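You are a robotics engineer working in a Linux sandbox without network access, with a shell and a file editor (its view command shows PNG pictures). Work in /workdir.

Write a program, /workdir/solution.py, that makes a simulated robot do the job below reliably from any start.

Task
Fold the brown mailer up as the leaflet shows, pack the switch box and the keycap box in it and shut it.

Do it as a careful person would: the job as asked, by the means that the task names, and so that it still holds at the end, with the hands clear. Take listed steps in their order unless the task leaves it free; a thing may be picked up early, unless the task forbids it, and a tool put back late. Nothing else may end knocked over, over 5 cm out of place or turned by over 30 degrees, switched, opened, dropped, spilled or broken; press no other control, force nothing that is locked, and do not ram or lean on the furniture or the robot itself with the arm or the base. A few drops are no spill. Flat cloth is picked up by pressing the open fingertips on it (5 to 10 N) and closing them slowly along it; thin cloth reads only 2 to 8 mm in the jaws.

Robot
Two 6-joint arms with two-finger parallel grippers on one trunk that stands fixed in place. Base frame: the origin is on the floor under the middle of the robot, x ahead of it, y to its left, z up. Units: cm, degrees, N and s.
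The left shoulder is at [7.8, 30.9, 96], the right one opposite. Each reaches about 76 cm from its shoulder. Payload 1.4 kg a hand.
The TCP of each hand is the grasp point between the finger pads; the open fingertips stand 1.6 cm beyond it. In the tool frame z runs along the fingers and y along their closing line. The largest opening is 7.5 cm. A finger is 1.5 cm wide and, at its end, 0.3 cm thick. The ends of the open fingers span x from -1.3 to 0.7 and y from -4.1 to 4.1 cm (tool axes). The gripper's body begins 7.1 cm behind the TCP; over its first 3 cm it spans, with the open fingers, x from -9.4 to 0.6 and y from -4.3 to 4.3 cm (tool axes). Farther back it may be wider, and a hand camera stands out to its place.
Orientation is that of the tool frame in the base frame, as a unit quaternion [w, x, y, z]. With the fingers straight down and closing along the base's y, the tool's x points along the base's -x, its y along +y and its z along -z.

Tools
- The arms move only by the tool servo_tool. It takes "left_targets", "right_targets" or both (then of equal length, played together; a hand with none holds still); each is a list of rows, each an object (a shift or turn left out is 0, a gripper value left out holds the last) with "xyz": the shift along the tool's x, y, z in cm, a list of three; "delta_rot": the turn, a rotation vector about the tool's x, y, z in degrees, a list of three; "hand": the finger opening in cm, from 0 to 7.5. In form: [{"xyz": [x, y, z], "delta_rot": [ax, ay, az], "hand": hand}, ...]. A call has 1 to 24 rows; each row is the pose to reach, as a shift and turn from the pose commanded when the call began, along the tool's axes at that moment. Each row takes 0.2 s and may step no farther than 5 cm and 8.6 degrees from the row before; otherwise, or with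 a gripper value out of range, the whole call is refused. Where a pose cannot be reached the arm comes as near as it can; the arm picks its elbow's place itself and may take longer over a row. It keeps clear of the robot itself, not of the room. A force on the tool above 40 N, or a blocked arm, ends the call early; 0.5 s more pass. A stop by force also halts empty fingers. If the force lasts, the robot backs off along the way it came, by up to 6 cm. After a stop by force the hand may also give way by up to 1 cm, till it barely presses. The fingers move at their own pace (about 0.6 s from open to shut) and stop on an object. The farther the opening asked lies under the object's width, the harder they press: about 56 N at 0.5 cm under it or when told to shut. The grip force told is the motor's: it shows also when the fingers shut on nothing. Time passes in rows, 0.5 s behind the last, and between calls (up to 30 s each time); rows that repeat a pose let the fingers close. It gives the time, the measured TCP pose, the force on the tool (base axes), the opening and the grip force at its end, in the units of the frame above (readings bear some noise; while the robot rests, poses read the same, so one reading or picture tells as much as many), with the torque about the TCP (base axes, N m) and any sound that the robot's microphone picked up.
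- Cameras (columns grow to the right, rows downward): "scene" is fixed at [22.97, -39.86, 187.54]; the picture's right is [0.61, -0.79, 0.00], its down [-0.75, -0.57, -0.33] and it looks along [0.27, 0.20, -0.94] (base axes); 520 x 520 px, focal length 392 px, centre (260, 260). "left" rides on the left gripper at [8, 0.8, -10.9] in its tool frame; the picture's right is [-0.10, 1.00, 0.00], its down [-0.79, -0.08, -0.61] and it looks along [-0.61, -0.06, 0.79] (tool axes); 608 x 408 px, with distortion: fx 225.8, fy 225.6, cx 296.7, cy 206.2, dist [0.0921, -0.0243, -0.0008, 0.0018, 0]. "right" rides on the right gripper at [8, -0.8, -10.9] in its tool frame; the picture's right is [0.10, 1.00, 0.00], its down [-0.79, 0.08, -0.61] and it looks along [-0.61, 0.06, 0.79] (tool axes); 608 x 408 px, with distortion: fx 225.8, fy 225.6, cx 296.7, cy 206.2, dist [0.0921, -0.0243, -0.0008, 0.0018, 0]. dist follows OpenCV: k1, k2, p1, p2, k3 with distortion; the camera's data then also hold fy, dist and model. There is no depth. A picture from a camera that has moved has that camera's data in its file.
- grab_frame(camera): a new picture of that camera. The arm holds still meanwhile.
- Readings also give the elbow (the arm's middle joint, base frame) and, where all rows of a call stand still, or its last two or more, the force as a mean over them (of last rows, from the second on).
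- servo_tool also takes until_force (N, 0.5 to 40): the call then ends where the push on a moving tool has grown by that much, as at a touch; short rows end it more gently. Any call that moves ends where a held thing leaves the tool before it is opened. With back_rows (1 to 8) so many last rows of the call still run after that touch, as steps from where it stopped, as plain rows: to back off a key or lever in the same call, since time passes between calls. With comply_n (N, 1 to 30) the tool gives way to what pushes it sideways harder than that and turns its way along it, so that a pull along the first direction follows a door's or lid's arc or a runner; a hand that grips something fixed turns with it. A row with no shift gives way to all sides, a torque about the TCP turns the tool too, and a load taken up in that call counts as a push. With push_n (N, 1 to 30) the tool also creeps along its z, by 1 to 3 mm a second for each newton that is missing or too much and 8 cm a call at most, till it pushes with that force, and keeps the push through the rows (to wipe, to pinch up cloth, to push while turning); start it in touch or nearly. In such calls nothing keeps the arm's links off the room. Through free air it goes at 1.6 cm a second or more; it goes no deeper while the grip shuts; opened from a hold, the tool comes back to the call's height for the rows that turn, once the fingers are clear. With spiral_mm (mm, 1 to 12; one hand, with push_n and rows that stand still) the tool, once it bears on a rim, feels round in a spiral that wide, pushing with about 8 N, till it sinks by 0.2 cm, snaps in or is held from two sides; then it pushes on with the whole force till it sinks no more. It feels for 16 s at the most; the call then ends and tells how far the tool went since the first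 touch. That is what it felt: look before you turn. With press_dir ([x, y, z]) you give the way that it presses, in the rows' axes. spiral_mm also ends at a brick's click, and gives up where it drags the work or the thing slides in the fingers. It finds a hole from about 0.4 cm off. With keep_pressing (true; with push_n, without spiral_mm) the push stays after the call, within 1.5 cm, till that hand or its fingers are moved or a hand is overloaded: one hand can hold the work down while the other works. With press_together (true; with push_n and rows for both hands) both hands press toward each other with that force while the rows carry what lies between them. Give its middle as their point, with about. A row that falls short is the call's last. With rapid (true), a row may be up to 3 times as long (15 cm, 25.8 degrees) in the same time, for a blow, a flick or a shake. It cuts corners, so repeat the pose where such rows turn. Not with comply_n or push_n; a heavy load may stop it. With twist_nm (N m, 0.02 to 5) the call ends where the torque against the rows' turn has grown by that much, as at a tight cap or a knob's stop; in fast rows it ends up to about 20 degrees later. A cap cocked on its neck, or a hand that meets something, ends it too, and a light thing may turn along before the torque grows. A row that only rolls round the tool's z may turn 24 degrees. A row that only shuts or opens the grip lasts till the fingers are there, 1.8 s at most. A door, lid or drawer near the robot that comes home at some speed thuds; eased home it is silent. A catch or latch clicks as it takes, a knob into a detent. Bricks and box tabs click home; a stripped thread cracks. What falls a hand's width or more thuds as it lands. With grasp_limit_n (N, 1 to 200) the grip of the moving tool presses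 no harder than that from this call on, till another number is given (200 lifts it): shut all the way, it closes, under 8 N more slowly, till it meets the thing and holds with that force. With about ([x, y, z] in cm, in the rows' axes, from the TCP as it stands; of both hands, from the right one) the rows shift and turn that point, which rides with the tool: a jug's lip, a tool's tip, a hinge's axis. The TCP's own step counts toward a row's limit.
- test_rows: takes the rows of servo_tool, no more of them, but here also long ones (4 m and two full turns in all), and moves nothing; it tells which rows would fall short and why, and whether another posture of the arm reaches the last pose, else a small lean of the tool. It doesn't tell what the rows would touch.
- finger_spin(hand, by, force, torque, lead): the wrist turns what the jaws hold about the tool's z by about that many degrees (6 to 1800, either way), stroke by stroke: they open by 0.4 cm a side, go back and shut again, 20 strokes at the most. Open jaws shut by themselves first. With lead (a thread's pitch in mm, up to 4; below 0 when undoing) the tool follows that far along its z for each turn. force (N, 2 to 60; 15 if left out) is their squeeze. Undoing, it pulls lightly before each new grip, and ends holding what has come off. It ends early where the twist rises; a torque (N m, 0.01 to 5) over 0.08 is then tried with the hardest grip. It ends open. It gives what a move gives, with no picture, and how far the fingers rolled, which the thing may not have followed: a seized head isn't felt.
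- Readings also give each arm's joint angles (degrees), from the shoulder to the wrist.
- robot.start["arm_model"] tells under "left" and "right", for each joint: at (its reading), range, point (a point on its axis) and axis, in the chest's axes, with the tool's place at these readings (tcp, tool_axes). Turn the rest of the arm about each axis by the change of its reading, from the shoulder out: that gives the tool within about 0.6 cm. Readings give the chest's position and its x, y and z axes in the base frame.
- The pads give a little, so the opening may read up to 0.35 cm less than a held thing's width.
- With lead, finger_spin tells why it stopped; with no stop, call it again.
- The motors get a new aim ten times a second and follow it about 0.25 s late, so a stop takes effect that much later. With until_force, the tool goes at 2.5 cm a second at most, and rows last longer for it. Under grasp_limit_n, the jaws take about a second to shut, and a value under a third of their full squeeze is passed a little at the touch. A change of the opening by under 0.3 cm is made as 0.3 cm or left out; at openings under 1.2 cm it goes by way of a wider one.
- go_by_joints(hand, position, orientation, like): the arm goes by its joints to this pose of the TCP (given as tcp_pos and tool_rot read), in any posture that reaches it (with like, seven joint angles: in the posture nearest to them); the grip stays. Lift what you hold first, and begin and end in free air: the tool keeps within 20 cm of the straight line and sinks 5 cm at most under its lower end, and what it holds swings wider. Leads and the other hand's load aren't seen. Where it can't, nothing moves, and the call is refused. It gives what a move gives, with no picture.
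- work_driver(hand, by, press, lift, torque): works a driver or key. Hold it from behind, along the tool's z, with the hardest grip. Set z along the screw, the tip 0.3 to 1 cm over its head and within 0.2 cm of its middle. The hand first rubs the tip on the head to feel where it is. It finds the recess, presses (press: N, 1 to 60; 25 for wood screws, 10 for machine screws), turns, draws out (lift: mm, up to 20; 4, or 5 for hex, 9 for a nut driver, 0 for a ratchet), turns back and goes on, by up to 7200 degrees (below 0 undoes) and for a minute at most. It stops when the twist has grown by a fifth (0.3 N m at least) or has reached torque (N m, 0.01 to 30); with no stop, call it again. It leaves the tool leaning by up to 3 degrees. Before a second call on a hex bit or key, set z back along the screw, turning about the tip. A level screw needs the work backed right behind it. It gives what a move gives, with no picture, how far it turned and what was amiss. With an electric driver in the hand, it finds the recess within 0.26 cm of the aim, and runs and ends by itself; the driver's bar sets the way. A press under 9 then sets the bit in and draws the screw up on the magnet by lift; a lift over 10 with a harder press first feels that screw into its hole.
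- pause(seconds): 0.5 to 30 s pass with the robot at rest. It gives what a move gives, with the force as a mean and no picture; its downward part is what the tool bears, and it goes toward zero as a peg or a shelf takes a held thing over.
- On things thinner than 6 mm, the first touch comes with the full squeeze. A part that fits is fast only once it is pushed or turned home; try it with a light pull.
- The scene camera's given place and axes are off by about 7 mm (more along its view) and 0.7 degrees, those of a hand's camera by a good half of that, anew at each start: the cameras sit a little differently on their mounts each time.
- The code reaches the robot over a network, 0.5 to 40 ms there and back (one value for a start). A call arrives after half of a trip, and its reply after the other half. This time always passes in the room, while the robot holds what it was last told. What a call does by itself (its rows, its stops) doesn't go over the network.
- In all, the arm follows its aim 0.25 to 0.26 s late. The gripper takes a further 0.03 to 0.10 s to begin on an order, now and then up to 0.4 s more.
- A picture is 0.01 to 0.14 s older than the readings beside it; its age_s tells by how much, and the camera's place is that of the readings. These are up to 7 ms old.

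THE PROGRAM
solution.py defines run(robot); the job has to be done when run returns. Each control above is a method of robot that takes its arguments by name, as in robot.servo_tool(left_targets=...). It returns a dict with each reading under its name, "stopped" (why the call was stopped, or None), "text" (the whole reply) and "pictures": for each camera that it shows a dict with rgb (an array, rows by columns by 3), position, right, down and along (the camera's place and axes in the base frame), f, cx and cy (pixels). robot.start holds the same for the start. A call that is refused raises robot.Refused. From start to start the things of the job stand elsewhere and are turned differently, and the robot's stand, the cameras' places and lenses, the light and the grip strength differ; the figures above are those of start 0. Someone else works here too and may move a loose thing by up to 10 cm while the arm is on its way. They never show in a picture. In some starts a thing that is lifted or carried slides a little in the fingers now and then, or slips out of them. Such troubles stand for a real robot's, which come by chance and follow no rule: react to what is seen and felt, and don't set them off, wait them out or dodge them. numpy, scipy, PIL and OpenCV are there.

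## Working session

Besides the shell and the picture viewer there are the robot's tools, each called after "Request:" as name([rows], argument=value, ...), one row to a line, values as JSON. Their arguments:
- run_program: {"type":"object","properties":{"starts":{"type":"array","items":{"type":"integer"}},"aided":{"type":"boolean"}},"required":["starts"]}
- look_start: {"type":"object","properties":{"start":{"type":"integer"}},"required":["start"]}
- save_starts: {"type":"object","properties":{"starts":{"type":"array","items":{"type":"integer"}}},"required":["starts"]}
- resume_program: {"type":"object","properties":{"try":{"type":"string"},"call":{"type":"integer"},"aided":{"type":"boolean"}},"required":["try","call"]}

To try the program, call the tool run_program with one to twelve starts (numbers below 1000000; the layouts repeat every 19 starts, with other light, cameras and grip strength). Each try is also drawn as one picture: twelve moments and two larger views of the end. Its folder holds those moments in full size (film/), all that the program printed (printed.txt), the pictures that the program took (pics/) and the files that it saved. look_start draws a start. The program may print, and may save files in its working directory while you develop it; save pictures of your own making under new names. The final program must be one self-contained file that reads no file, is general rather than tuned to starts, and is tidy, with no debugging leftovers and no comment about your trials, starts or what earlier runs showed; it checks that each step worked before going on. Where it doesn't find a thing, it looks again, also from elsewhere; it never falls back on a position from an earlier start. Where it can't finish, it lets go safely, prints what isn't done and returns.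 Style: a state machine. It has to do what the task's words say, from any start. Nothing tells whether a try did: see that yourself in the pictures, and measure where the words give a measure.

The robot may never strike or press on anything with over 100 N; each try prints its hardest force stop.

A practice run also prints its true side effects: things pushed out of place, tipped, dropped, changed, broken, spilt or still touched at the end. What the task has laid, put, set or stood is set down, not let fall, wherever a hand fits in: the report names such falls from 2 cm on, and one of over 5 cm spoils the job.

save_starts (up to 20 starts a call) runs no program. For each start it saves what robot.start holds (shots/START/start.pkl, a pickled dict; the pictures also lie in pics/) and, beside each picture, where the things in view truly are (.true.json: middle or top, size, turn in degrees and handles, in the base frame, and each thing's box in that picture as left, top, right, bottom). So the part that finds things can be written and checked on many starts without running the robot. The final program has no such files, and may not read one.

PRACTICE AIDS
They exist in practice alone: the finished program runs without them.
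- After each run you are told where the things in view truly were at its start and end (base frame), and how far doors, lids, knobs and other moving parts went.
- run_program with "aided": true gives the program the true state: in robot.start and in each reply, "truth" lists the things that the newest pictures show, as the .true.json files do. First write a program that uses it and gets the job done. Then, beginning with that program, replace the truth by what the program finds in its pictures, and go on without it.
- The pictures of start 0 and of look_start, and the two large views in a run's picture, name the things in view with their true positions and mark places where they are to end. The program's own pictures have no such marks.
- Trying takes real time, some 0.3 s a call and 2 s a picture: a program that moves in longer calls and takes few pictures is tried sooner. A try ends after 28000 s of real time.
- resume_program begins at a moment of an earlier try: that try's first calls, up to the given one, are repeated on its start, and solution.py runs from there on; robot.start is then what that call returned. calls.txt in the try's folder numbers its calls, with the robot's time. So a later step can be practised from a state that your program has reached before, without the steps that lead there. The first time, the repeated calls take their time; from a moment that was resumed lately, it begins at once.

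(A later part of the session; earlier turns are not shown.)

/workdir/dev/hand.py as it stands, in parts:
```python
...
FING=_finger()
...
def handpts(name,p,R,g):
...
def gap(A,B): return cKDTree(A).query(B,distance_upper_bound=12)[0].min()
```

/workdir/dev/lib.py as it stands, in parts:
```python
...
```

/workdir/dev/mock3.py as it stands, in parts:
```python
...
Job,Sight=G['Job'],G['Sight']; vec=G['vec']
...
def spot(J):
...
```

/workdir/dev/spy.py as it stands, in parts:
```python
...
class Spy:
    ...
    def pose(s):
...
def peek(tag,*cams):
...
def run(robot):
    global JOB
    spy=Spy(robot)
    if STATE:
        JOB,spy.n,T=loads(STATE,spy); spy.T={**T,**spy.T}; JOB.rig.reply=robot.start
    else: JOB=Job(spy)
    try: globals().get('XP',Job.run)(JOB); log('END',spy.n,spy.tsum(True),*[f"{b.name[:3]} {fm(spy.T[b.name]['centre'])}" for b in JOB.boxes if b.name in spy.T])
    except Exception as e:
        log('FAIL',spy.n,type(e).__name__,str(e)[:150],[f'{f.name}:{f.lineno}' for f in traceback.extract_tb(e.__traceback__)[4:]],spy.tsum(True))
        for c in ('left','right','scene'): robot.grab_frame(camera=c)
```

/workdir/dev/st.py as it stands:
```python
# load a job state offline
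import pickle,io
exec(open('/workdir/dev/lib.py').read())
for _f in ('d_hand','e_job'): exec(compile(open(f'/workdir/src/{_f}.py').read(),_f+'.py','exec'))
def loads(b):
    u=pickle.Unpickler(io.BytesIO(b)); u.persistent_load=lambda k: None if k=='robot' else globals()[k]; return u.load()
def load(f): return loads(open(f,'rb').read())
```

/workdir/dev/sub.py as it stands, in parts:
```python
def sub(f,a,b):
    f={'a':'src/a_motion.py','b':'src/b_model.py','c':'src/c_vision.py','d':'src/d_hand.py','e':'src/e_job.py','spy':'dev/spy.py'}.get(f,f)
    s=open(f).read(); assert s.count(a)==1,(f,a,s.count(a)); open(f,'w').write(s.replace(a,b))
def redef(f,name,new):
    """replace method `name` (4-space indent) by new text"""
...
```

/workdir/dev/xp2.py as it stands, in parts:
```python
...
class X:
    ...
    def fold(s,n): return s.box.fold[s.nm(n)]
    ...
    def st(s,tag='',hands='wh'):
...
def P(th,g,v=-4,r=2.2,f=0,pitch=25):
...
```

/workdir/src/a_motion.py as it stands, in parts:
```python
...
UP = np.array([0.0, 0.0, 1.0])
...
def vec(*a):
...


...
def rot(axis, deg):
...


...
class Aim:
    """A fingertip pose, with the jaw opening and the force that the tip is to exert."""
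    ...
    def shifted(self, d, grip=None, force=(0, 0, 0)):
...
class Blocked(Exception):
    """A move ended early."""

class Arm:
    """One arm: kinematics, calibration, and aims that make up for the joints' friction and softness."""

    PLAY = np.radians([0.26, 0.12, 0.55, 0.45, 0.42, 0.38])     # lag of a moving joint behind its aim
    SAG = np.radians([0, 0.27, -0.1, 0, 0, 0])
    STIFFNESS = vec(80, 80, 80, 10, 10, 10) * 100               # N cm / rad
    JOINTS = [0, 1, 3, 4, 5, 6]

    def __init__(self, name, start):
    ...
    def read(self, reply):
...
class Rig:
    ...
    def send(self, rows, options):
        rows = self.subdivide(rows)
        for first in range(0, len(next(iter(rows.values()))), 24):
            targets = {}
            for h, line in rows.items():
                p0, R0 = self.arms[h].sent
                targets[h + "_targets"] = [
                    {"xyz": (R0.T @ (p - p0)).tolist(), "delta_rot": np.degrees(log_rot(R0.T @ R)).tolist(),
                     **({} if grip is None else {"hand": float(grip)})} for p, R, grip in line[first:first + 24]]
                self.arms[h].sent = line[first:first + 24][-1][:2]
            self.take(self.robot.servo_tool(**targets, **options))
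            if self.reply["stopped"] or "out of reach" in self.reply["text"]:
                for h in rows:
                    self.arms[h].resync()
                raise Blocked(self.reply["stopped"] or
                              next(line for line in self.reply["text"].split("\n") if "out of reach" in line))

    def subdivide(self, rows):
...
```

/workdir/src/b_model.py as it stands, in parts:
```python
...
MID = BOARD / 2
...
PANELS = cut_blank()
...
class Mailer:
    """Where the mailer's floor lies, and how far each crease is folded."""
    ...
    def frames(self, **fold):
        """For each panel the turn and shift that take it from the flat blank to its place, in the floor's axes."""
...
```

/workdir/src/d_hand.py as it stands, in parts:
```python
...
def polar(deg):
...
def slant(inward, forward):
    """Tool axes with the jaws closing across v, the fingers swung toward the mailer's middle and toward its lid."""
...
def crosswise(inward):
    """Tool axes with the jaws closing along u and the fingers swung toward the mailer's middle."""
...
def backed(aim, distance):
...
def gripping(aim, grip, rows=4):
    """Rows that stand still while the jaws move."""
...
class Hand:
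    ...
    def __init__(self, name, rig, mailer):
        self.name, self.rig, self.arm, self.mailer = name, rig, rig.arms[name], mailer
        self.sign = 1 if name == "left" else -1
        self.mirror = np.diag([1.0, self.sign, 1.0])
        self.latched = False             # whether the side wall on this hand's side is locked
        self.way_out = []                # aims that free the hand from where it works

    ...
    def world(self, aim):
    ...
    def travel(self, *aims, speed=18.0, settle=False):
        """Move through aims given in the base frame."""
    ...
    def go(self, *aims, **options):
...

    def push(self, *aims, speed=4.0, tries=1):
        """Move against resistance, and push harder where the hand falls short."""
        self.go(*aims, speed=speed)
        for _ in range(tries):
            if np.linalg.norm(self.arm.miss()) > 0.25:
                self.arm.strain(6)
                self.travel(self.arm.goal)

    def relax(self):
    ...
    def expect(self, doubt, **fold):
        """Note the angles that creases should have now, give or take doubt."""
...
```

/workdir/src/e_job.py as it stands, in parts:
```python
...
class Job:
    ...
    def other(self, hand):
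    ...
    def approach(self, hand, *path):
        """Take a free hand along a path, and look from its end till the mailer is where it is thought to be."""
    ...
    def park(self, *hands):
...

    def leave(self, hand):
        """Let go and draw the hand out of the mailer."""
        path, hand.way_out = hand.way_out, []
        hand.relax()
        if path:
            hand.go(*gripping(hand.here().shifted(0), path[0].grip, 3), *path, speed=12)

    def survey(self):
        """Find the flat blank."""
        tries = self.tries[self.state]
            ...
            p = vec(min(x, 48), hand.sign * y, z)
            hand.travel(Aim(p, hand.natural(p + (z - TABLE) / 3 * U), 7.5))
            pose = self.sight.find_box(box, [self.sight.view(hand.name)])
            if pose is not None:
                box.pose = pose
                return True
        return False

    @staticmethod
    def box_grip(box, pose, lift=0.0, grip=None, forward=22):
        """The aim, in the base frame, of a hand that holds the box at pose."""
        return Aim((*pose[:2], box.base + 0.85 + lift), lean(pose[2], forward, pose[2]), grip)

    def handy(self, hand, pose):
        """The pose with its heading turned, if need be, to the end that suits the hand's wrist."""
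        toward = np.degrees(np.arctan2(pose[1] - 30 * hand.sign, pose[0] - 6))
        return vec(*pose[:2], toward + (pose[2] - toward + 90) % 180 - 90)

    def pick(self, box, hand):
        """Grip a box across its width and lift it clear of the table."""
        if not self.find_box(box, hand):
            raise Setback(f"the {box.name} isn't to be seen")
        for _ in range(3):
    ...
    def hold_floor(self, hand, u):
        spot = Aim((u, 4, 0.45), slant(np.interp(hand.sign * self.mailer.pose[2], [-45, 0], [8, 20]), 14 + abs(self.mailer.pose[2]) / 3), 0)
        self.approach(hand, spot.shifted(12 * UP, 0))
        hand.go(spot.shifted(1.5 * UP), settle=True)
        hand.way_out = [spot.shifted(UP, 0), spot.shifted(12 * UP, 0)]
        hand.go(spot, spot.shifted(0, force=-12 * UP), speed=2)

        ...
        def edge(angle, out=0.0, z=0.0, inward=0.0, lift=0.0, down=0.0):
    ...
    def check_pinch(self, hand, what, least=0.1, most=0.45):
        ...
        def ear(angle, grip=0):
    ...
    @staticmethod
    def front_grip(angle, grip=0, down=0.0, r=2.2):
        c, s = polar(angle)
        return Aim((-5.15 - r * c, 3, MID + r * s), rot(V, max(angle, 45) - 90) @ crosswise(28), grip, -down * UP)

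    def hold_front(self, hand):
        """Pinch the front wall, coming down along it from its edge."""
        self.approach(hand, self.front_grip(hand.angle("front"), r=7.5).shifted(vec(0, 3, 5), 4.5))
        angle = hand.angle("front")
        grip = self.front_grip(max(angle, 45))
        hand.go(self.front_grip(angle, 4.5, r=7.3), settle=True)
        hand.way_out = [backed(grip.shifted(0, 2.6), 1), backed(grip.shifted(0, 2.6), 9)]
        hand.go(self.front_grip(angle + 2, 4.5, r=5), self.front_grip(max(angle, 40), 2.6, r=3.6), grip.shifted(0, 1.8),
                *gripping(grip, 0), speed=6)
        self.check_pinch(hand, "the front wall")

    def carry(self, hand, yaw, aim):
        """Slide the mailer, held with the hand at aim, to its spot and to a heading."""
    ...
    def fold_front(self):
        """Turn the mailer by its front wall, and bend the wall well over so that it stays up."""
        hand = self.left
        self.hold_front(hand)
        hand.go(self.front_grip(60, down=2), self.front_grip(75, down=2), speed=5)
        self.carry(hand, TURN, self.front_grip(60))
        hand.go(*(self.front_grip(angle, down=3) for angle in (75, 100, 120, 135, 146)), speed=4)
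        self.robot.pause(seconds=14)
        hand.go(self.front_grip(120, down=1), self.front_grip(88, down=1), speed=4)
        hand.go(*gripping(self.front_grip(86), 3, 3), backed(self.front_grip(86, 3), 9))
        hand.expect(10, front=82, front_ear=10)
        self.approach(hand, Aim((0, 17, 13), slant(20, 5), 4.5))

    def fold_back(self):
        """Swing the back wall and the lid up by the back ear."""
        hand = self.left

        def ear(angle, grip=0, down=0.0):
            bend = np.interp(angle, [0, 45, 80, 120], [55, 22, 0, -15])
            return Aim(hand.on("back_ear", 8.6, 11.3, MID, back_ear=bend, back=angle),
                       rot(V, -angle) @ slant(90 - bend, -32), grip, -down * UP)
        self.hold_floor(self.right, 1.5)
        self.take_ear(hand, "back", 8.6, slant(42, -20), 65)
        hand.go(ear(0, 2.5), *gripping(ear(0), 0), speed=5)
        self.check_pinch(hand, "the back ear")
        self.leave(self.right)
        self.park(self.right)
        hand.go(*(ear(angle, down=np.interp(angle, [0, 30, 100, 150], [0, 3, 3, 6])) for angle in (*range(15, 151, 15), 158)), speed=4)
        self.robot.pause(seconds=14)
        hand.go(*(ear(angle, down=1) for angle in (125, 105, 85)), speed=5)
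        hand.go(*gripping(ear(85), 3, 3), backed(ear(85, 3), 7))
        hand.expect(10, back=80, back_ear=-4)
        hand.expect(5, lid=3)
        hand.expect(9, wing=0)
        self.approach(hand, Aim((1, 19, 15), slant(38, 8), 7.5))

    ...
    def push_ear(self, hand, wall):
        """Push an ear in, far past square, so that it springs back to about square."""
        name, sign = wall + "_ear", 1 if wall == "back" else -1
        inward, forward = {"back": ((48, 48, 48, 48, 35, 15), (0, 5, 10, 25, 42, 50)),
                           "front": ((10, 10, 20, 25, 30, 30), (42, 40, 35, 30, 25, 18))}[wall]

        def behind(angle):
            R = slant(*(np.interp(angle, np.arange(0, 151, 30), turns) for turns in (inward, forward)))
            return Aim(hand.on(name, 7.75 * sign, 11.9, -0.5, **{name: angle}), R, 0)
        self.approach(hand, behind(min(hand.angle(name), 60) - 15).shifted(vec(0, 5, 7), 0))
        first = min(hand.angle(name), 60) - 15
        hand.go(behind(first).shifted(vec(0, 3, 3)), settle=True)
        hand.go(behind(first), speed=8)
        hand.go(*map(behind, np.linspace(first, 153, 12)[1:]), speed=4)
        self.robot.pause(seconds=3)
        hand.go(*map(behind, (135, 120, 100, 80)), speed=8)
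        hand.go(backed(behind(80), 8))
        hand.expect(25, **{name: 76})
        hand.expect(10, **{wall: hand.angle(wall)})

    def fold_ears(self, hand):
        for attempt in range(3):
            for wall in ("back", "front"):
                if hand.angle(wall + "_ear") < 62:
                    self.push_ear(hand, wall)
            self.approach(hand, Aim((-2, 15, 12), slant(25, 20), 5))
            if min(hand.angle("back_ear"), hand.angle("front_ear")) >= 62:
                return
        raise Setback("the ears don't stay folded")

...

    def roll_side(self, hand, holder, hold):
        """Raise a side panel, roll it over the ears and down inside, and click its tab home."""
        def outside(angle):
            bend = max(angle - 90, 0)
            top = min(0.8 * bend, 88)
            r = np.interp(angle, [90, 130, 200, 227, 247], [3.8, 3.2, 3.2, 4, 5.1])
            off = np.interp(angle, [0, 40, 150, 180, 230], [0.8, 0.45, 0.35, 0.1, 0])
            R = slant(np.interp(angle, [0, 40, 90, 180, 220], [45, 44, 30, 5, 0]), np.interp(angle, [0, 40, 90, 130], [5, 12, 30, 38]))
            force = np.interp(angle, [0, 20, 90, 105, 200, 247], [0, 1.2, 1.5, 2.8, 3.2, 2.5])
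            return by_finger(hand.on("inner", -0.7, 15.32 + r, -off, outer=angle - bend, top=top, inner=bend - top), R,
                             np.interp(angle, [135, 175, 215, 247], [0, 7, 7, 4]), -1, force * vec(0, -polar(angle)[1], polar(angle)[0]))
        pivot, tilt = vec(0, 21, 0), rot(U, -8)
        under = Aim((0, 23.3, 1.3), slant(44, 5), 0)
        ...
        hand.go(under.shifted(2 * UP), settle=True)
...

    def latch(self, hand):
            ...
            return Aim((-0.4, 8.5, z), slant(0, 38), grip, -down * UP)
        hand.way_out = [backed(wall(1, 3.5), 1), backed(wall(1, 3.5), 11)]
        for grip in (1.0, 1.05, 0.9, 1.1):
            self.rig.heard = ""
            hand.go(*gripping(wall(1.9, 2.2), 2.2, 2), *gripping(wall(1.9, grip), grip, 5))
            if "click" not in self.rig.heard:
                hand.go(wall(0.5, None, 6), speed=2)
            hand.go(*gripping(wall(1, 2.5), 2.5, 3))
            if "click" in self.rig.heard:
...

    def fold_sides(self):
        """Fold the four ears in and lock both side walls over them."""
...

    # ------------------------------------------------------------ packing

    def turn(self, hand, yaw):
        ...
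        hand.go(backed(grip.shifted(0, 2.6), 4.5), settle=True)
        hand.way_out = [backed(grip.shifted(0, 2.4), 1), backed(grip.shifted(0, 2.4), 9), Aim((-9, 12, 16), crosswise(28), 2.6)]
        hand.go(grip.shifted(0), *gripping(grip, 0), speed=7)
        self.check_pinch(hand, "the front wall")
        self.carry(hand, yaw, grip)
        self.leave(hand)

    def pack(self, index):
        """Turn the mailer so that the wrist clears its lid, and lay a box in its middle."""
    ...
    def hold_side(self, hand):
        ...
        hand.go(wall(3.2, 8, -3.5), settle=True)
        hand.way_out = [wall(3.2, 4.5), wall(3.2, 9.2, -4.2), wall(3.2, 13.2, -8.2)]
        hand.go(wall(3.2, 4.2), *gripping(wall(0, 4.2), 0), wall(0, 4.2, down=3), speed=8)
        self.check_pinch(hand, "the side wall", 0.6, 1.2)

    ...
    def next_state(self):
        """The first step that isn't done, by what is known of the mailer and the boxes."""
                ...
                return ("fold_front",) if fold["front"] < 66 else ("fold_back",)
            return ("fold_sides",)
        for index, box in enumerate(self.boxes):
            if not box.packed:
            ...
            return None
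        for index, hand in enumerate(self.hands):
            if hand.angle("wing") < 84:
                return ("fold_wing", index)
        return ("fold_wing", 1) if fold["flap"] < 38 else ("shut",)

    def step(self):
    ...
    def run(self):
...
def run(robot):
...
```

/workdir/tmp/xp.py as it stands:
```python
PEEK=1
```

View /workdir/tmp/a.png

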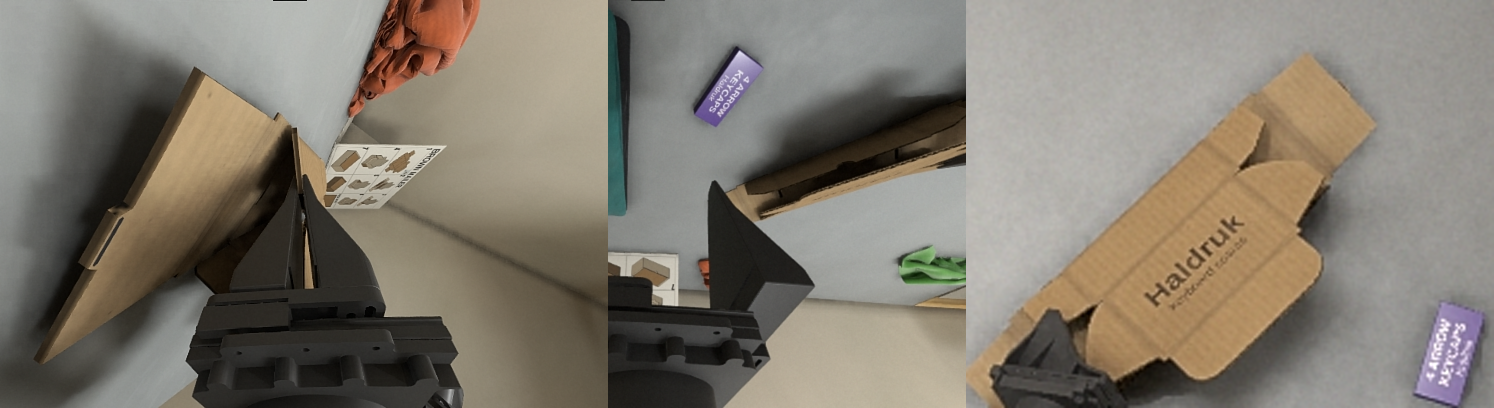

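```bash
cd /workdir && cat > tmp/c1.py <<'E'
exec(open('/workdir/dev/st.py').read())
from hand import *
m=Mailer(0,0,0); m.fold['front']=85
def pts(m,names):
    out={}
    for n,(R,t) in m.frames().items():
        if n not in names: continue
        o=np.array(PANELS[n][3],'f4'); g=np.stack(np.meshgrid(*[np.linspace(a,b,int((b-a)/.25)+2) for a,b in zip(o.min(0),o.max(0))]),-1).reshape(-1,2)
        g=g[[cv2.pointPolygonTest(o,(float(a),float(b)),True)>-.05 for a,b in g]]; out[n]=np.c_[g,np.full(len(g),.15)]@R.T+t
    return out
for B in (130,138,146,154):
  for bend,fw in ((-8,-32),(-15,-32),(-25,-32),(-15,-15),(-25,-10),(-25,5)):
    m.fold.update({'back':B,'back_ear+':bend}); R,t=m.frames()['back_ear+']
    p=R@vec(8.6,11.3,MID)+t; Rt=rot(V,-B)@slant(90-bend,fw); P=handpts('left',p,Rt,.3); n=2*len(FING)
    X=pts(m,['front_ear+','front','outer+','inner+','wing+'])
    print(B,bend,fw,'minz finger %.1f body %.1f'%(P[:n,2].min(),P[n:,2].min()),{k:round(gap(P,v),1) for k,v in X.items()})
E
python3 tmp/c1.py; cat runs/066_start14/calls.txt | tail -6 | cut -c1-300
```

```text
130 -8 -32 minz finger 2.4 body 2.5 {'front': np.float64(5.6), 'front_ear+': np.float64(3.8), 'wing+': np.float64(0.4), 'outer+': np.float64(2.2), 'inner+': np.float64(3.5)}
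130 -15 -32 minz finger 2.6 body 3.9 {'front': np.float64(6.1), 'front_ear+': np.float64(4.4), 'wing+': np.float64(0.4), 'outer+': np.float64(2.5), 'inner+': np.float64(3.9)}
130 -25 -32 minz finger 3.0 body 5.7 {'front': np.float64(6.7), 'front_ear+': np.float64(5.2), 'wing+': np.float64(0.6), 'outer+': np.float64(2.8), 'inner+': np.float64(4.5)}
130 -15 -15 minz finger 2.6 body 0.5 {'front': np.float64(8.1), 'front_ear+': np.float64(5.8), 'wing+': np.float64(2.4), 'outer+': np.float64(2.4), 'inner+': np.float64(2.7)}
130 -25 -10 minz finger 2.9 body 1.2 {'front': np.float64(8.9), 'front_ear+': np.float64(7.3), 'wing+': np.float64(2.9), 'outer+': np.float64(2.7), 'inner+': np.float64(3.5)}
130 -25 5 minz finger 2.8 body -1.8 {'front': np.float64(9.1), 'front_ear+': np.float64(8.2), 'wing+': np.float64(3.4), 'outer+': np.float64(2.7), 'inner+': np.float64(1.9)}
138 -8 -32 minz finger 2.1 body 2.6 {'front': np.float64(4.9), 'front_ear+': np.float64(2.4), 'wing+': np.float64(0.4), 'outer+': np.float64(2.0), 'inner+': np.float64(2.4)}
138 -15 -32 minz finger 2.4 body 3.6 {'front': np.float64(5.3), 'front_ear+': np.float64(3.0), 'wing+': np.float64(0.4), 'outer+': np.float64(2.2), 'inner+': np.float64(3.4)}
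138 -25 -32 minz finger 2.8 body 5.0 {'front': np.float64(5.7), 'front_ear+': np.float64(3.8), 'wing+': np.float64(0.6), 'outer+': np.float64(2.6), 'inner+': np.float64(4.2)}
138 -15 -15 minz finger 2.3 body 1.1 {'front': np.float64(7.4), 'front_ear+': np.float64(4.5), 'wing+': np.float64(2.4), 'outer+': np.float64(2.2), 'inner+': np.float64(2.1)}
138 -25 -10 minz finger 2.7 body 2.2 {'front': np.float64(8.2), 'front_ear+': np.float64(6.1), 'wing+': np.float64(2.9), 'outer+': np.float64(2.5), 'inner+': np.float64(3.1)}
138 -25 5 minz finger 2.6 body -0.6 {'front': np.float64(8.6), 'front_ear+': np.float64(7.3), 'wing+': np.float64(3.4), 'outer+': np.float64(2.5), 'inner+': np.float64(1.7)}
146 -8 -32 minz finger 1.8 body 1.5 {'front': np.float64(4.6), 'front_ear+': np.float64(1.0), 'wing+': np.float64(0.4), 'outer+': np.float64(1.6), 'inner+': np.float64(1.4)}
146 -15 -32 minz finger 2.1 body 2.6 {'front': np.float64(4.8), 'front_ear+': np.float64(1.6), 'wing+': np.float64(0.4), 'outer+': np.float64(2.0), 'inner+': np.float64(2.5)}
146 -25 -32 minz finger 2.5 body 4.2 {'front': np.float64(5.0), 'front_ear+': np.float64(2.3), 'wing+': np.float64(0.6), 'outer+': np.float64(2.4), 'inner+': np.float64(4.0)}
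146 -15 -15 minz finger 2.0 body 1.5 {'front': np.float64(6.9), 'front_ear+': np.float64(3.4), 'wing+': np.float64(2.4), 'outer+': np.float64(1.9), 'inner+': np.float64(1.4)}
146 -25 -10 minz finger 2.4 body 2.8 {'front': np.float64(7.6), 'front_ear+': np.float64(4.9), 'wing+': np.float64(2.9), 'outer+': np.float64(2.3), 'inner+': np.float64(2.7)}
146 -25 5 minz finger 2.4 body 0.6 {'front': np.float64(8.2), 'front_ear+': np.float64(6.4), 'wing+': np.float64(3.4), 'outer+': np.float64(2.2), 'inner+': np.float64(1.5)}
154 -8 -32 minz finger 1.4 body 0.4 {'front': np.float64(4.4), 'front_ear+': np.float64(0.1), 'wing+': np.float64(0.4), 'outer+': np.float64(1.3), 'inner+': np.float64(0.3)}
154 -15 -32 minz finger 1.8 body 1.6 {'front': np.float64(4.3), 'front_ear+': np.float64(0.3), 'wing+': np.float64(0.4), 'outer+': np.float64(1.6), 'inner+': np.float64(1.5)}
154 -25 -32 minz finger 2.3 body 3.3 {'front': np.float64(4.3), 'front_ear+': np.float64(1.0), 'wing+': np.float64(0.6), 'outer+': np.float64(2.1), 'inner+': np.float64(3.2)}
154 -15 -15 minz finger 1.7 body 0.8 {'front': np.float64(6.5), 'front_ear+': np.float64(2.5), 'wing+': np.float64(2.4), 'outer+': np.float64(1.6), 'inner+': np.float64(0.7)}
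154 -25 -10 minz finger 2.1 body 2.4 {'front': np.float64(7.1), 'front_ear+': np.float64(3.8), 'wing+': np.float64(2.9), 'outer+': np.float64(2.0), 'inner+': np.float64(2.2)}
154 -25 5 minz finger 2.1 body 1.4 {'front': np.float64(7.8), 'front_ear+': np.float64(5.6), 'wing+': np.float64(3.4), 'outer+': np.float64(1.9), 'inner+': np.float64(1.3)}
141 207.4 s servo_tool
142 212.7 s servo_tool
143 214.8 s servo_tool
144 214.9 s grab_frame
145 214.9 s grab_frame
146 214.9 s grab_frame
```

```bash
cd /workdir && cat > tmp/ed.py <<'E'
exec(open('dev/sub.py').read())
sub('e','''        hand.go(*(ear(angle, down=np.interp(angle, [0, 30, 100, 150], [0, 3, 3, 6])) for angle in (*range(15, 151, 15), 158)), speed=4)
''','''        path, yaw = [], self.mailer.pose[2]
        for angle in (*range(10, 151, 10), 154):
            self.mailer.pose[2] = np.interp(angle, [10, 60], [yaw, 15])
            path.append(hand.world(ear(angle, down=np.interp(angle, [0, 30, 100, 150], [0, 3, 3, 5]))))
        hand.travel(*path, speed=4)
''')
sub('e','[0, 45, 80, 120], [55, 22, 0, -15])','[0, 45, 80, 120, 150], [55, 22, 0, -15, -28])')
E
python3 tmp/ed.py; dev/mk 1 fold_sides; python3 dev/mock3.py 14 | grep -A1 "^== fold_back" | cut -c1-600;  dev/mk 1 fold_sides runs/062_start14/st103.st tmp/xp.py
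```

```text
== fold_back call 67 t0  |fold_back:1202 l:table=0.5 |fold_back:1210 l:table=0.5
== fold_sides call 92 t0 
```

Request:
resume_program(try="062_start14", call=103, aided=true)

```text
start 14: the program ran to its end; ended at 241 s after 47 calls; force stops 0; side effects: none; picture: runs/067_start14/film.png
truly, at the start (base frame, cm): brown mailer middle [36.1, 0.4, 74.1], turned -77.0 degrees; switch box middle [42.2, 24.4, 74.8], turned -14.0 degrees; brown mailer inside top [36.5, 0.5, 74.3], turned -77.0 degrees; keycap box middle [35.9, -25.5, 74.8], turned -23.0 degrees; brown mailer right front ear middle [30.9, -11.9, 74.1], turned to -0.0 degrees (shut 90.0, open 0.0); brown mailer left inner wall middle [31.9, 18.0, 74.1], turned to -0.0 degrees (shut 90.0, open 0.0); brown mailer left wall top middle [32.6, 15.0, 74.1], turned to -0.0 degrees (shut 90.0, open 0.0); brown mailer left outer wall middle [33.4, 11.8, 74.1], turned to -0.0 degrees (shut 90.0, open 0.0); brown mailer right outer wall middle [38.8, -11.0, 74.1], turned to -0.0 degrees (shut 90.0, open 0.0); brown mailer left back ear middle [41.3, 12.7, 74.1], turned to 0.0 degrees (shut 90.0, open 0.0); brown mailer right wall top middle [39.6, -14.2, 74.1], turned to -0.0 degrees (shut 90.0, open 0.0); brown mailer right inner wall middle [40.3, -17.2, 74.1], turned to -0.0 degrees (shut 90.0, open 0.0); brown mailer front wall middle [28.3, -1.5, 74.1], turned to 0.0 degrees (shut 90.0, open 0.0); brown mailer left front ear middle [25.9, 9.0, 74.1], turned to -0.0 degrees (shut 90.0, open 0.0); brown mailer left lid wing middle [49.3, 13.7, 74.1], turned to 0.0 degrees (shut 90.0, open 0.0); brown mailer right back ear middle [46.3, -8.2, 74.1], turned to 0.0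 degrees (shut 90.0, open 0.0)
truly, at the end (base frame, cm): brown mailer middle [49.5, -1.6, 74.1], turned -63.0 degrees; switch box middle [41.4, 30.5, 74.8], turned 19.0 degrees; brown mailer inside top [49.9, -1.4, 74.3], turned -63.0 degrees; keycap box middle [35.9, -25.5, 74.8], turned -23.0 degrees; folded teal t-shirt middle [46.4, -52.6, 76.9], turned -89.0 degrees; folded black t-shirt middle [48.1, -52.1, 74.9], turned -91.0 degrees; brown mailer left inner wall middle [41.4, 14.6, 74.4], turned to 1.0 degrees (shut 90.0, open 0.0); cleaning caddy middle [43.3, 52.8, 75.2], turned -90.0 degrees; brown mailer left lid wing middle [50.4, 9.8, 84.9], turned to 1.4 degrees (shut 90.0, open 0.0); brown mailer right front ear middle [49.5, -13.6, 76.9], turned to -1.1 degrees (shut 90.0, open 0.0); brown mailer left wall top middle [42.8, 11.8, 74.2], turned to 0.9 degrees (shut 90.0, open 0.0); brown mailer left back ear middle [49.7, 10.5, 76.9], turned to -4.1 degrees (shut 90.0, open 0.0); brown mailer left front ear middle [39.8, 5.5, 76.9], turned to -2.8 degrees (shut 90.0, open 0.0); brown mailer left outer wall middle [44.3, 8.9, 74.2], turned to 0.8 degrees (shut 90.0, open 0.0); brown mailer right inner wall middle [57.7, -17.8, 74.2], turned to 0.0 degrees (shut 90.0, open 0.0); brown mailer right wall top middle [56.3, -15.0, 74.2], turned to 0.5 degrees (shut 90.0, open 0.0)
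truly, parts that move: brown mailer right front ear turns from 90 (shut) to 0 (open) degrees: -0 at the start, -1.1 to -0 on the way, -1.1 at the end; brown mailer left inner wall turns from 90 (shut) to 0 (open) degrees: -0 at the start, -0 to 1.3 on the way, 1 at the end; brown mailer left wall top turns from 90 (shut) to 0 (open) degrees: -0 at the start, -0 to 1.2 on the way, 0.9 at the end; brown mailer left outer wall turns from 90 (shut) to 0 (open) degrees: -0 at the start, -0 to 1.8 on the way, 0.8 at the end; brown mailer right outer wall turns from 90 (shut) to 0 (open) degrees: -0 at the start, -0 to 0.2 on the way, 0.2 at the end; brown mailer left back ear turns from 90 (shut) to 0 (open) degrees: 0 at the start, -23.4 to 67 on the way, -4.1 at the end; brown mailer right wall top turns from 90 (shut) to 0 (open) degrees: -0 at the start, -0 to 0.6 on the way, 0.5 at the end; brown mailer right inner wall turns from 90 (shut) to 0 (open) degrees: -0 at the start, -0 to -0 on the way, 0 at the end
```

```bash
cd /workdir && dev/lg 1; R=$(ls -d runs/* | tail -1); grep -E "fold_back|^1[34]" $R/trace.txt | tail -12
```

```text
#### runs/067_start14
== fold_back call 103 t157 M47.8,-0.9,42 F=85 fe+=-3| look 106 r q0.92 d0.1,0.1,-0.2 F79/85| look 112 l q0.91 d-0.2,-0.0,-0.6 F79/85| look 120 l q0.90 d-0.0,0.0,-0.3| look 123 l q0.91 d-0.3,-0.2,-0.8| look 132 l q0.86 d-0.0,0.0,-0.5| peek 141 pause M46.6,-2.0,11 t4 B=145 be+=-23 be-=-24 F=84| look 146 l q0.88 d-0.1,-0.1,-1.1 fe+4/-3| look 149 l q0.85 d-0.1,-0.2,-1.1 fe+3/-3
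== fold_sides call 149 t238 M49.5,-1.6,27 B=85 be+=-4 F=84 fe+=-3
END 150 M49.5,-1.6,27 swi 41.4,30.5,74.8 key 35.9,-25.5,74.8|
138 fold_back:1210   l(4.3,11.5,3.4) e(1.7,0.5,0.5) g0.22 M46.6,-1.1,14 B=92 be+=-5
139 fold_back:1210   l(2.0,10.1,3.6) e(-0.6,-0.9,0.8) g0.24 M46.5,-2.1,11 t6 B=142 be+=-22 be-=-9 o+=2
140 fold_back:1211 paus  M46.6,-2.0,11 t4 B=145 be-=-24
141 fold_back:1211 grab  M46.6,-2.0,11 t4
142 fold_back:1212   l(5.5,11.4,3.3) e(-0.1,0.1,-0.3) g0.19 M49.6,-1.5,26 B=85 be+=-13 be-=-10 w+=5
143 fold_back:1213   l(6.2,17.5,7.3) e(0.2,0.3,-0.0) g3.00 M49.5,-1.6,27 be+=-4 w+=1
144 approach:865   l(1.1,18.9,15.0) e(0.1,-0.1,-0.0) g7.44 M49.5,-1.6,27
145 approach:866 go_b  M49.5,-1.6,27
146 look:847 grab  M49.5,-1.6,27
147 approach:865   l(1.1,18.9,15.1) e(0.1,-0.1,0.1) g7.44 M49.5,-1.6,27
148 approach:866 go_b  M49.5,-1.6,27
149 look:847 grab  M49.5,-1.6,27
```

```bash
cd /workdir && grep -E "^(22[4-9]|23[0-9]|24[0-9]|25[0-9]) " runs/062_start14/trace.txt | cut -c1-170
```

```text
224 look:845 grab  M47.8,0.8,-1
225 right_back:1236   r(16.7,11.7,14.2) e(0.3,0.1,0.1) g0.00 M47.8,0.8,-1
226 right_back:1236   r(15.8,11.8,12.8) e(-0.6,0.2,-1.2) g0.00 M47.8,0.8,-1
227 right_back:1236   r(16.3,11.7,13.7) e(-0.1,0.1,-0.3) g0.00 M47.8,0.8,-1
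228 right_back:1236   r(16.8,11.7,14.8) e(0.4,0.0,0.8) g0.00 M47.8,0.8,-1
229 right_back:1237   l(1.0,8.6,0.6) e(0.3,0.0,0.2) g1.58 r(16.4,4.6,14.5) e(-0.0,-0.0,0.5) g0.00 M47.8,0.5,-1 be+=78 F=86 fe+=78
230 right_back:1239   r(4.0,4.6,16.6) e(0.1,-0.0,0.3) g0.00 M47.8,0.5,-1 B=72
231 right_back:1240   l(0.9,8.3,0.7) e(0.2,-0.3,0.3) g0.19 M47.8,0.3,0 be+=87 fe+=87
232 right_back:1241   r(9.2,11.7,16.5) e(0.1,0.0,0.1) g0.00 M47.8,0.3,0
233 approach:852   r(-0.3,24.0,12.9) e(-0.3,0.0,-0.1) g0.00 M47.8,0.3,0
234 approach:853 go_b  M47.8,0.3,0
235 look:845 grab  M47.8,0.3,0
236 roll_side:1258   l(-0.2,9.3,1.0) e(-0.9,0.6,-1.1) g0.19 M46.7,0.8,1 t5 o+=5
237 roll_side:1258   l(-0.3,9.3,1.3) e(-1.0,0.5,-0.9) g0.19 M46.6,0.7,1 t6
238 roll_side:1258   l(0.2,8.9,2.0) e(-0.5,0.2,-0.2) g0.19 M47.1,0.4,1 t7 o+=1
239 roll_side:1258   l(0.4,9.0,2.0) e(-0.3,0.3,-0.1) g0.19 M47.3,0.4,1 t6
240 roll_side:1259   r(0.1,23.3,3.3) e(0.1,-0.0,0.0) g0.00 M47.3,0.4,1 t6
241 roll_side:1260   r(-0.0,19.3,1.2) e(-0.0,0.1,-0.1) g0.00 M47.3,0.4,1 t6
242 roll_side:1261   l(0.7,8.8,0.7) e(-0.0,0.2,0.2) g0.19 M47.7,0.7,0 be+=90 fe+=90 i-=5 o-=10 t-=5
243 roll_side:1261   l(0.8,8.7,0.7) e(0.1,0.1,0.2) g0.19 M47.8,0.7,0
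244 roll_side:1261   l(0.9,8.6,0.7) e(0.2,0.0,0.2) g0.19 M47.9,0.7,0
245 roll_side:1261   l(0.9,8.6,0.7) e(0.2,0.0,0.2) g0.19 M47.9,0.7,0
246 roll_side:1262   r(-0.6,9.0,10.6) e(0.1,-0.4,0.2) g0.00 M47.7,0.8,-2 be+=93 be-=86 fe+=93 fe-=88 o-=82 t-=7
247 roll_side:1263   r(-0.1,7.9,2.0) e(0.6,-0.1,0.7) g4.03 M47.8,0.0,-1 be+=90 be-=89 fe+=90 i-=99 o-=89 t-=52
248 latch:1274   r(-0.1,8.6,2.2) e(0.3,0.1,0.3) g1.08 M47.8,0.0,-1 fe-=90 i-=123 o-=90
249 latch:1276   r(-0.2,8.6,1.7) e(0.2,0.1,1.2) g1.06 M47.8,0.0,-1
250 latch:1277   r(0.1,8.1,2.2) e(0.5,-0.4,1.2) g2.64 M47.9,-0.1,0 i-=116 t-=43
251 latch:1274   r(0.1,8.5,2.2) e(0.5,0.0,0.3) g1.20 M47.9,0.0,-1 i-=123 t-=51
252 latch:1276   r(-0.1,8.4,1.4) e(0.3,-0.1,0.9) g1.32 M47.9,-0.1,-1 t-=49
253 latch:1277   r(0.2,8.1,1.9) e(0.6,-0.4,0.9) g2.62 M47.9,-0.1,-1 i-=119 t-=40
254 latch:1274   r(0.2,8.2,2.0) e(0.6,-0.3,0.1) g2.16 M48.0,-0.1,-1 t1 i-=122 t-=42
```

```bash
cd /workdir && cat > tmp/ed.py <<'E'
exec(open('dev/sub.py').read())
redef('e','front_grip','''
    @staticmethod
    def front_grip(angle, grip=0, down=0.0, r=2.2, aside=False):
        """A pinch on the front wall, r from its crease; aside leaves room for the other hand."""
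        (c, s), (v, r, inward) = polar(angle), (4.5, max(r, 3), 42) if aside else (3, r, 28)
        return Aim((-5.15 - r * c, v, MID + r * s), rot(V, max(angle, 45) - 90) @ crosswise(inward), grip, -down * UP)
''')
redef('e','hold_front','''
    def hold_front(self, hand, aside=False):
        """Pinch the front wall, coming down along it from its edge."""
        def at(angle, grip=0, r=2.2):
            return self.front_grip(angle, grip, r=r, aside=aside)
        self.approach(hand, at(hand.angle("front"), r=7.5).shifted(vec(0, 3, 5), 4.5))
        angle = hand.angle("front")
        hand.go(at(angle, 4.5, 7.3), settle=True)
        hand.way_out = [at(max(angle, 45), 2.6, r) for r in (4, 9)] + [at(max(angle, 45), 2.6, 9).shifted(vec(-2, 8, 6))]
        hand.go(at(angle + 2, 4.5, 5), at(max(angle, 40), 2.6, 3.6), at(max(angle, 45), 1.8), *gripping(at(max(angle, 45)), 0), speed=6)
        self.check_pinch(hand, "the front wall")
''')
s=open('src/e_job.py').read()
a=s.index('    def fold_ears(self, hand):'); b=s.index('    def roll_side(self, hand, holder, hold):')
s=s[:a]+'''    def steady(self, holder, down=0.0):
        """Have a hand hold the front wall upright, with the mailer square on its spot; gives that hand's aim."""
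        hold = self.front_grip(91, down=down, aside=True)
        if not holder.way_out:
            self.park(self.other(holder))
            self.hold_front(holder, aside=True)
            holder.go(hold.shifted(0))
            holder.expect(3, front=90)
            self.carry(holder, 0, hold.shifted(0))
        holder.go(hold)
        return hold

    def fold_ears(self, index):
        """Fold in both ears of one side."""
        hand = self.hands[index]
        self.leave(hand)
        self.steady(self.other(hand), 2)
        for wall in ("back", "front"):
            if hand.angle(wall + "_ear") < 62:
                self.push_ear(hand, wall)
        self.approach(hand, Aim((-2, 15, 12), slant(25, 20), 5))

    def right_back(self, hand):
        """Push the lid till the back wall is upright."""
        def behind(angle, out=0.0):
            R = slant(48, 18)
            return Aim(vec(5.15, 7.3 + out, MID) + rot(V, -angle) @ vec(18.8, 0, -MID) + 4 * R[:, 2] - 0.65 * R[:, 0], R, 0)
        first = min(hand.angle("back") + 0.7 * hand.angle("lid"), 80) - 10
        hand.go(behind(first + 20, 10), behind(first, 7))
        hand.go(behind(first), behind(85), behind(102), speed=8)
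        hand.go(behind(80), behind(80, 7), speed=10)
        hand.expect(5, back=85, lid=5)

'''+s[b:]
a=s.index('    def fold_sides(self):'); b=s.index('    # ------------------------------------------------------------ packing')
s=s[:a]+'''    def fold_side(self, index):
        """Lock a side wall over its ears, while the other hand holds the front wall or the wall that is locked."""
        hand = self.hands[index]
        holder = self.other(hand)
        self.leave(hand)
        if holder.latched:
            hold = Aim((0.7, 8.55, 1), slant(0, 36), 0, -2 * UP)
            if not holder.way_out:
                self.park(hand)
                self.hold_side(holder)
            holder.go(*gripping(hold, 2, 3), *gripping(hold, 0, 5))
            self.check_pinch(holder, "the side wall", 0.6, 1.2)
        else:
            hold = self.steady(holder, 6)
            self.right_back(hand)
        self.roll_side(hand, holder, hold)
        if holder.latched:
            self.leave(hand)
            self.leave(holder)
            self.park(*self.hands)

'''+s[b:]
open('src/e_job.py','w').write(s)
sub('e','''            return ("fold_sides",)
''','''            for index, hand in enumerate(self.hands):
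                if min(hand.angle("front_ear"), hand.angle("back_ear")) < 62:
                    return ("fold_ears", index)
            return ("fold_side", int(not self.right.latched))
''')
sub('e','''        hand.go(*(ear(angle, down=1) for angle in (125, 105, 85)), speed=5)''','''        hand.go(ear(130, down=4), ear(105, down=3), ear(85, down=2), speed=5)''')
sub('e','hand.expect(10, back=80, back_ear=-4)','hand.expect(10, back=85, back_ear=-4)')
sub('e','''        self.approach(hand, behind(min(hand.angle(name), 60) - 15).shifted(vec(0, 5, 7), 0))
        first = min(hand.angle(name), 60) - 15
''','''        self.approach(hand, behind(min(hand.angle(name), 60) - 25).shifted(vec(0, 5, 7), 0))
        first = min(hand.angle(name), 60) - 25
''')
sub('e','''        hand.expect(10, **{wall: hand.angle(wall)})
''','''        hand.expect(6, back=76)
''')
sub('a','''class Arm:''','''class Slipped(Blocked):
    """A move ended because the jaws lost what they held."""


class Arm:''')
sub('a','''                raise Blocked(self.reply["stopped"] or
                              next(line for line in self.reply["text"].split("\\n") if "out of reach" in line))''',
'''                why = self.reply["stopped"] or next(line for line in self.reply["text"].split("\\n") if "out of reach" in line)
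                raise (Slipped if "left the tool" in why else Blocked)(why)''')
sub('d','''    def push(self,''','''    def knead(self, *aims, **options):
        """Like go, for moves in which the card may give way in the jaws."""
        for _ in range(3):
            try:
                return self.go(*aims, **options)
            except Slipped:
                aims = aims[-1:] * 3

    def push(self,''')
sub('e','''            hand.go(*gripping(wall(1.9, 2.2), 2.2, 2), *gripping(wall(1.9, grip), grip, 5))
            if "click" not in self.rig.heard:
                hand.go(wall(0.5, None, 6), speed=2)
            hand.go(*gripping(wall(1, 2.5), 2.5, 3))''','''            hand.knead(*gripping(wall(1.9, 2.2), 2.2, 2), *gripping(wall(1.9, grip), grip, 5))
            if "click" not in self.rig.heard:
                hand.knead(wall(0.5, None, 6), speed=2)
            hand.knead(*gripping(wall(1, 2.5), 2.5, 3))''')
E
python3 tmp/ed.py; dev/mk 1 pack; python3 dev/mock3.py 14 | sed -n '/^== fold_ears/,$p' | cut -c1-900
```

```text
== fold_ears 0 call 92 t0  |leave:892 l:trunk=0.6 |approach:877 l:elbow=-3.3
== fold_ears 1 call 120 t0  |approach:877 r:elbow=-4.8
== fold_side 1 call 147 t0 
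== fold_side 0 call 161 t0 
== pack 0 call 176 t0 
END 177 
```

```bash
cd /workdir && cat > tmp/ed.py <<'E'
exec(open('dev/sub.py').read())
redef('e','leave','''
    def leave(self, hand):
        """Let go of the mailer and draw the hand back along its fingers."""
        if hand.holding:
            here, hand.holding = hand.here(), False
            here = here.shifted(0, 0 if hand.arm.gap < 0.08 else min(hand.arm.gap + 2.3, 7.5))
            hand.relax()
            hand.knead(here, here, here, backed(here, 1), backed(here, 10), speed=12)
''')
sub('d','''        self.way_out = []                # aims that free the hand from where it works''','''        self.holding = False             # whether the hand has stayed on the mailer''')
sub('e','''        hand.way_out = [spot.shifted(UP, 0), spot.shifted(12 * UP, 0)]
''','''        hand.holding = True
''')
sub('e','''        hand.way_out = [at(max(angle, 45), 2.6, r) for r in (4, 9)] + [at(max(angle, 45), 2.6, 9).shifted(vec(-2, 8, 6))]
''','''        hand.holding = True
''')
sub('e','''        hand.go(self.front_grip(120, down=1), self.front_grip(88, down=1), speed=4)
        hand.go(*gripping(self.front_grip(86), 3, 3), backed(self.front_grip(86, 3), 9))
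        hand.expect(10, front=82, front_ear=10)''','''        hand.go(self.front_grip(120, down=2), self.front_grip(88, down=1), speed=4)
        self.leave(hand)
        hand.expect(8, front=85, front_ear=0)''')
sub('e','''        if not holder.way_out:
            self.park(self.other(holder))''','''        if not holder.holding:
            self.park(self.other(holder))''')
sub('e','''            if not holder.way_out:
''','''            if not holder.holding:
''')
sub('e','''        hand.way_out = [backed(wall(1, 3.5), 1), backed(wall(1, 3.5), 11)]
''','''        hand.holding = True
''')
sub('e','''        hand.way_out = [backed(grip.shifted(0, 2.4), 1), backed(grip.shifted(0, 2.4), 9), Aim((-9, 12, 16), crosswise(28), 2.6)]
''','''        hand.holding = True
''')
sub('e','''        self.carry(hand, yaw, grip)
        self.leave(hand)
''','''        self.carry(hand, yaw, grip)
        self.leave(hand)
        hand.go(Aim((-9, 12, 16), crosswise(28)))
''')
sub('e','''        hand.way_out = [wall(3.2, 4.5), wall(3.2, 9.2, -4.2), wall(3.2, 13.2, -8.2)]
''','''        hand.holding = True
''')
sub('spy','''JOB.rig.reply=robot.start
''','''JOB.rig.reply=robot.start; [h.__dict__.setdefault('holding',False) for h in JOB.hands]
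''')
E
python3 tmp/ed.py; grep -n way_out src/*; dev/mk 1 pack; python3 dev/mock3.py 14 | sed -n '/^== lift_front/,$p' | cut -c1-900; cat > tmp/xp.py <<'E'
PEEK=0
def XP(J):
    J.state=J.next_state(); J.run()
_rb=Job.right_back
def rb(J,h): _rb(J,h); peek('rb','scene','right')
Job.right_back=rb
E
dev/mk 1 pack runs/067_start14/st149.st tmp/xp.py
```

```text
== lift_front call 35 t0  |lift_front:1160 l:table=0.8
== fold_front call 55 t0  |hold_front:1181 l:trunk=0.3 |fold_front:1199 l:table=0.7
== fold_back call 67 t0  |fold_back:1216 l:table=0.5 |fold_back:1224 l:table=0.5
== fold_ears 0 call 92 t0  |approach:877 l:elbow=-3.3
== fold_ears 1 call 118 t0  |approach:877 r:elbow=-4.8
== fold_side 1 call 145 t0 
== fold_side 0 call 159 t0 
== pack 0 call 174 t0 
END 175 
```

Request:
resume_program(try="067_start14", call=149, aided=true)

```text
start 14: the program ran to its end; ended at 422 s after 128 calls; force stops 0; side effects: mailer front is still touched; mailer right front ear is still touched; picture: runs/068_start14/film.png
truly, at the start (base frame, cm): brown mailer middle [36.1, 0.4, 74.1], turned -77.0 degrees; switch box middle [42.2, 24.4, 74.8], turned -14.0 degrees; brown mailer inside top [36.5, 0.5, 74.3], turned -77.0 degrees; keycap box middle [35.9, -25.5, 74.8], turned -23.0 degrees; brown mailer right front ear middle [30.9, -11.9, 74.1], turned to -0.0 degrees (shut 90.0, open 0.0); brown mailer left inner wall middle [31.9, 18.0, 74.1], turned to -0.0 degrees (shut 90.0, open 0.0); brown mailer left wall top middle [32.6, 15.0, 74.1], turned to -0.0 degrees (shut 90.0, open 0.0); brown mailer left outer wall middle [33.4, 11.8, 74.1], turned to -0.0 degrees (shut 90.0, open 0.0); brown mailer right outer wall middle [38.8, -11.0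, 74.1], turned to -0.0 degrees (shut 90.0, open 0.0); brown mailer left back ear middle [41.3, 12.7, 74.1], turned to 0.0 degrees (shut 90.0, open 0.0); brown mailer right wall top middle [39.6, -14.2, 74.1], turned to -0.0 degrees (shut 90.0, open 0.0); brown mailer right inner wall middle [40.3, -17.2, 74.1], turned to -0.0 degrees (shut 90.0, open 0.0); brown mailer front wall middle [28.3, -1.5, 74.1], turned to 0.0 degrees (shut 90.0, open 0.0); brown mailer left front ear middle [25.9, 9.0, 74.1], turned to -0.0 degrees (shut 90.0, open 0.0); brown mailer left lid wing middle [49.3, 13.7, 74.1], turned to 0.0 degrees (shut 90.0, open 0.0); brown mailer right back ear middle [46.3, -8.2, 74.1], turned to 0.0 degrees (shut 90.0, open 0.0)
truly, at the end (base frame, cm): brown mailer middle [47.9, 0.4, 74.1], turned -87.0 degrees; switch box middle [41.4, 30.5, 74.8], turned 19.0 degrees; brown mailer inside top [48.3, 0.4, 74.3], turned -87.0 degrees; keycap box middle [35.9, -25.5, 74.8], turned -23.0 degrees; brown mailer right front ear middle [45.5, -8.6, 76.9], turned to 81.3 degrees (shut 90.0, open 0.0); brown mailer right outer wall middle [48.6, -11.3, 74.2], turned to 0.0 degrees (shut 90.0, open 0.0); brown mailer left front ear middle [44.4, 9.5, 76.9], turned to 70.5 degrees (shut 90.0, open 0.0); brown mailer right back ear middle [51.8, -8.3, 77.2], turned to 80.0 degrees (shut 90.0, open 0.0); brown mailer front wall middle [42.8, 0.1, 77.0], turned to 89.6 degrees (shut 90.0, open 0.0); brown mailer right wall top middle [48.7, -14.5, 74.3], turned to 29.5 degrees (shut 90.0, open 0.0); brown mailer left outer wall middle [47.3, 12.2, 74.2], turned to 0.6 degrees (shut 90.0, open 0.0); brown mailer left back ear middle [50.8, 9.6, 77.2], turned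 to 76.4 degrees (shut 90.0, open 0.0); brown mailer right inner wall middle [48.9, -17.2, 75.8], turned to -0.8 degrees (shut 90.0, open 0.0); brown mailer back wall middle [53.5, 0.7, 77.0], turned to 81.6 degrees (shut 90.0, open 0.0); brown mailer right lid wing middle [53.7, -8.5, 85.1], turned to 41.7 degrees (shut 90.0, open 0.0); brown mailer left inner wall middle [46.9, 18.5, 74.4], turned to 1.1 degrees (shut 90.0, open 0.0)
truly, parts that move: brown mailer right front ear turns from 90 (shut) to 0 (open) degrees: -0 at the start, -1.1 to 124.1 on the way, 81.3 at the end; brown mailer left inner wall turns from 90 (shut) to 0 (open) degrees: -0 at the start, -0 to 1.3 on the way, 1.1 at the end; brown mailer left wall top turns from 90 (shut) to 0 (open) degrees: -0 at the start, -0 to 1.2 on the way, 0.7 at the end; brown mailer left outer wall turns from 90 (shut) to 0 (open) degrees: -0 at the start, -0 to 3.9 on the way, 0.6 at the end; brown mailer right outer wall turns from 90 (shut) to 0 (open) degrees: -0 at the start, -0.6 to 4.2 on the way, 0 at the end; brown mailer left back ear turns from 90 (shut) to 0 (open) degrees: 0 at the start, -23.4 to 134.6 on the way, 76.4 at the end; brown mailer right wall top turns from 90 (shut) to 0 (open) degrees: -0 at the start, -0 to 29.7 on the way, 29.5 at the end; brown mailer right inner wall turns from 90 (shut) to 0 (open) degrees: -0 at the start, -0.8 to 7 on the way, -0.8 at the end
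```

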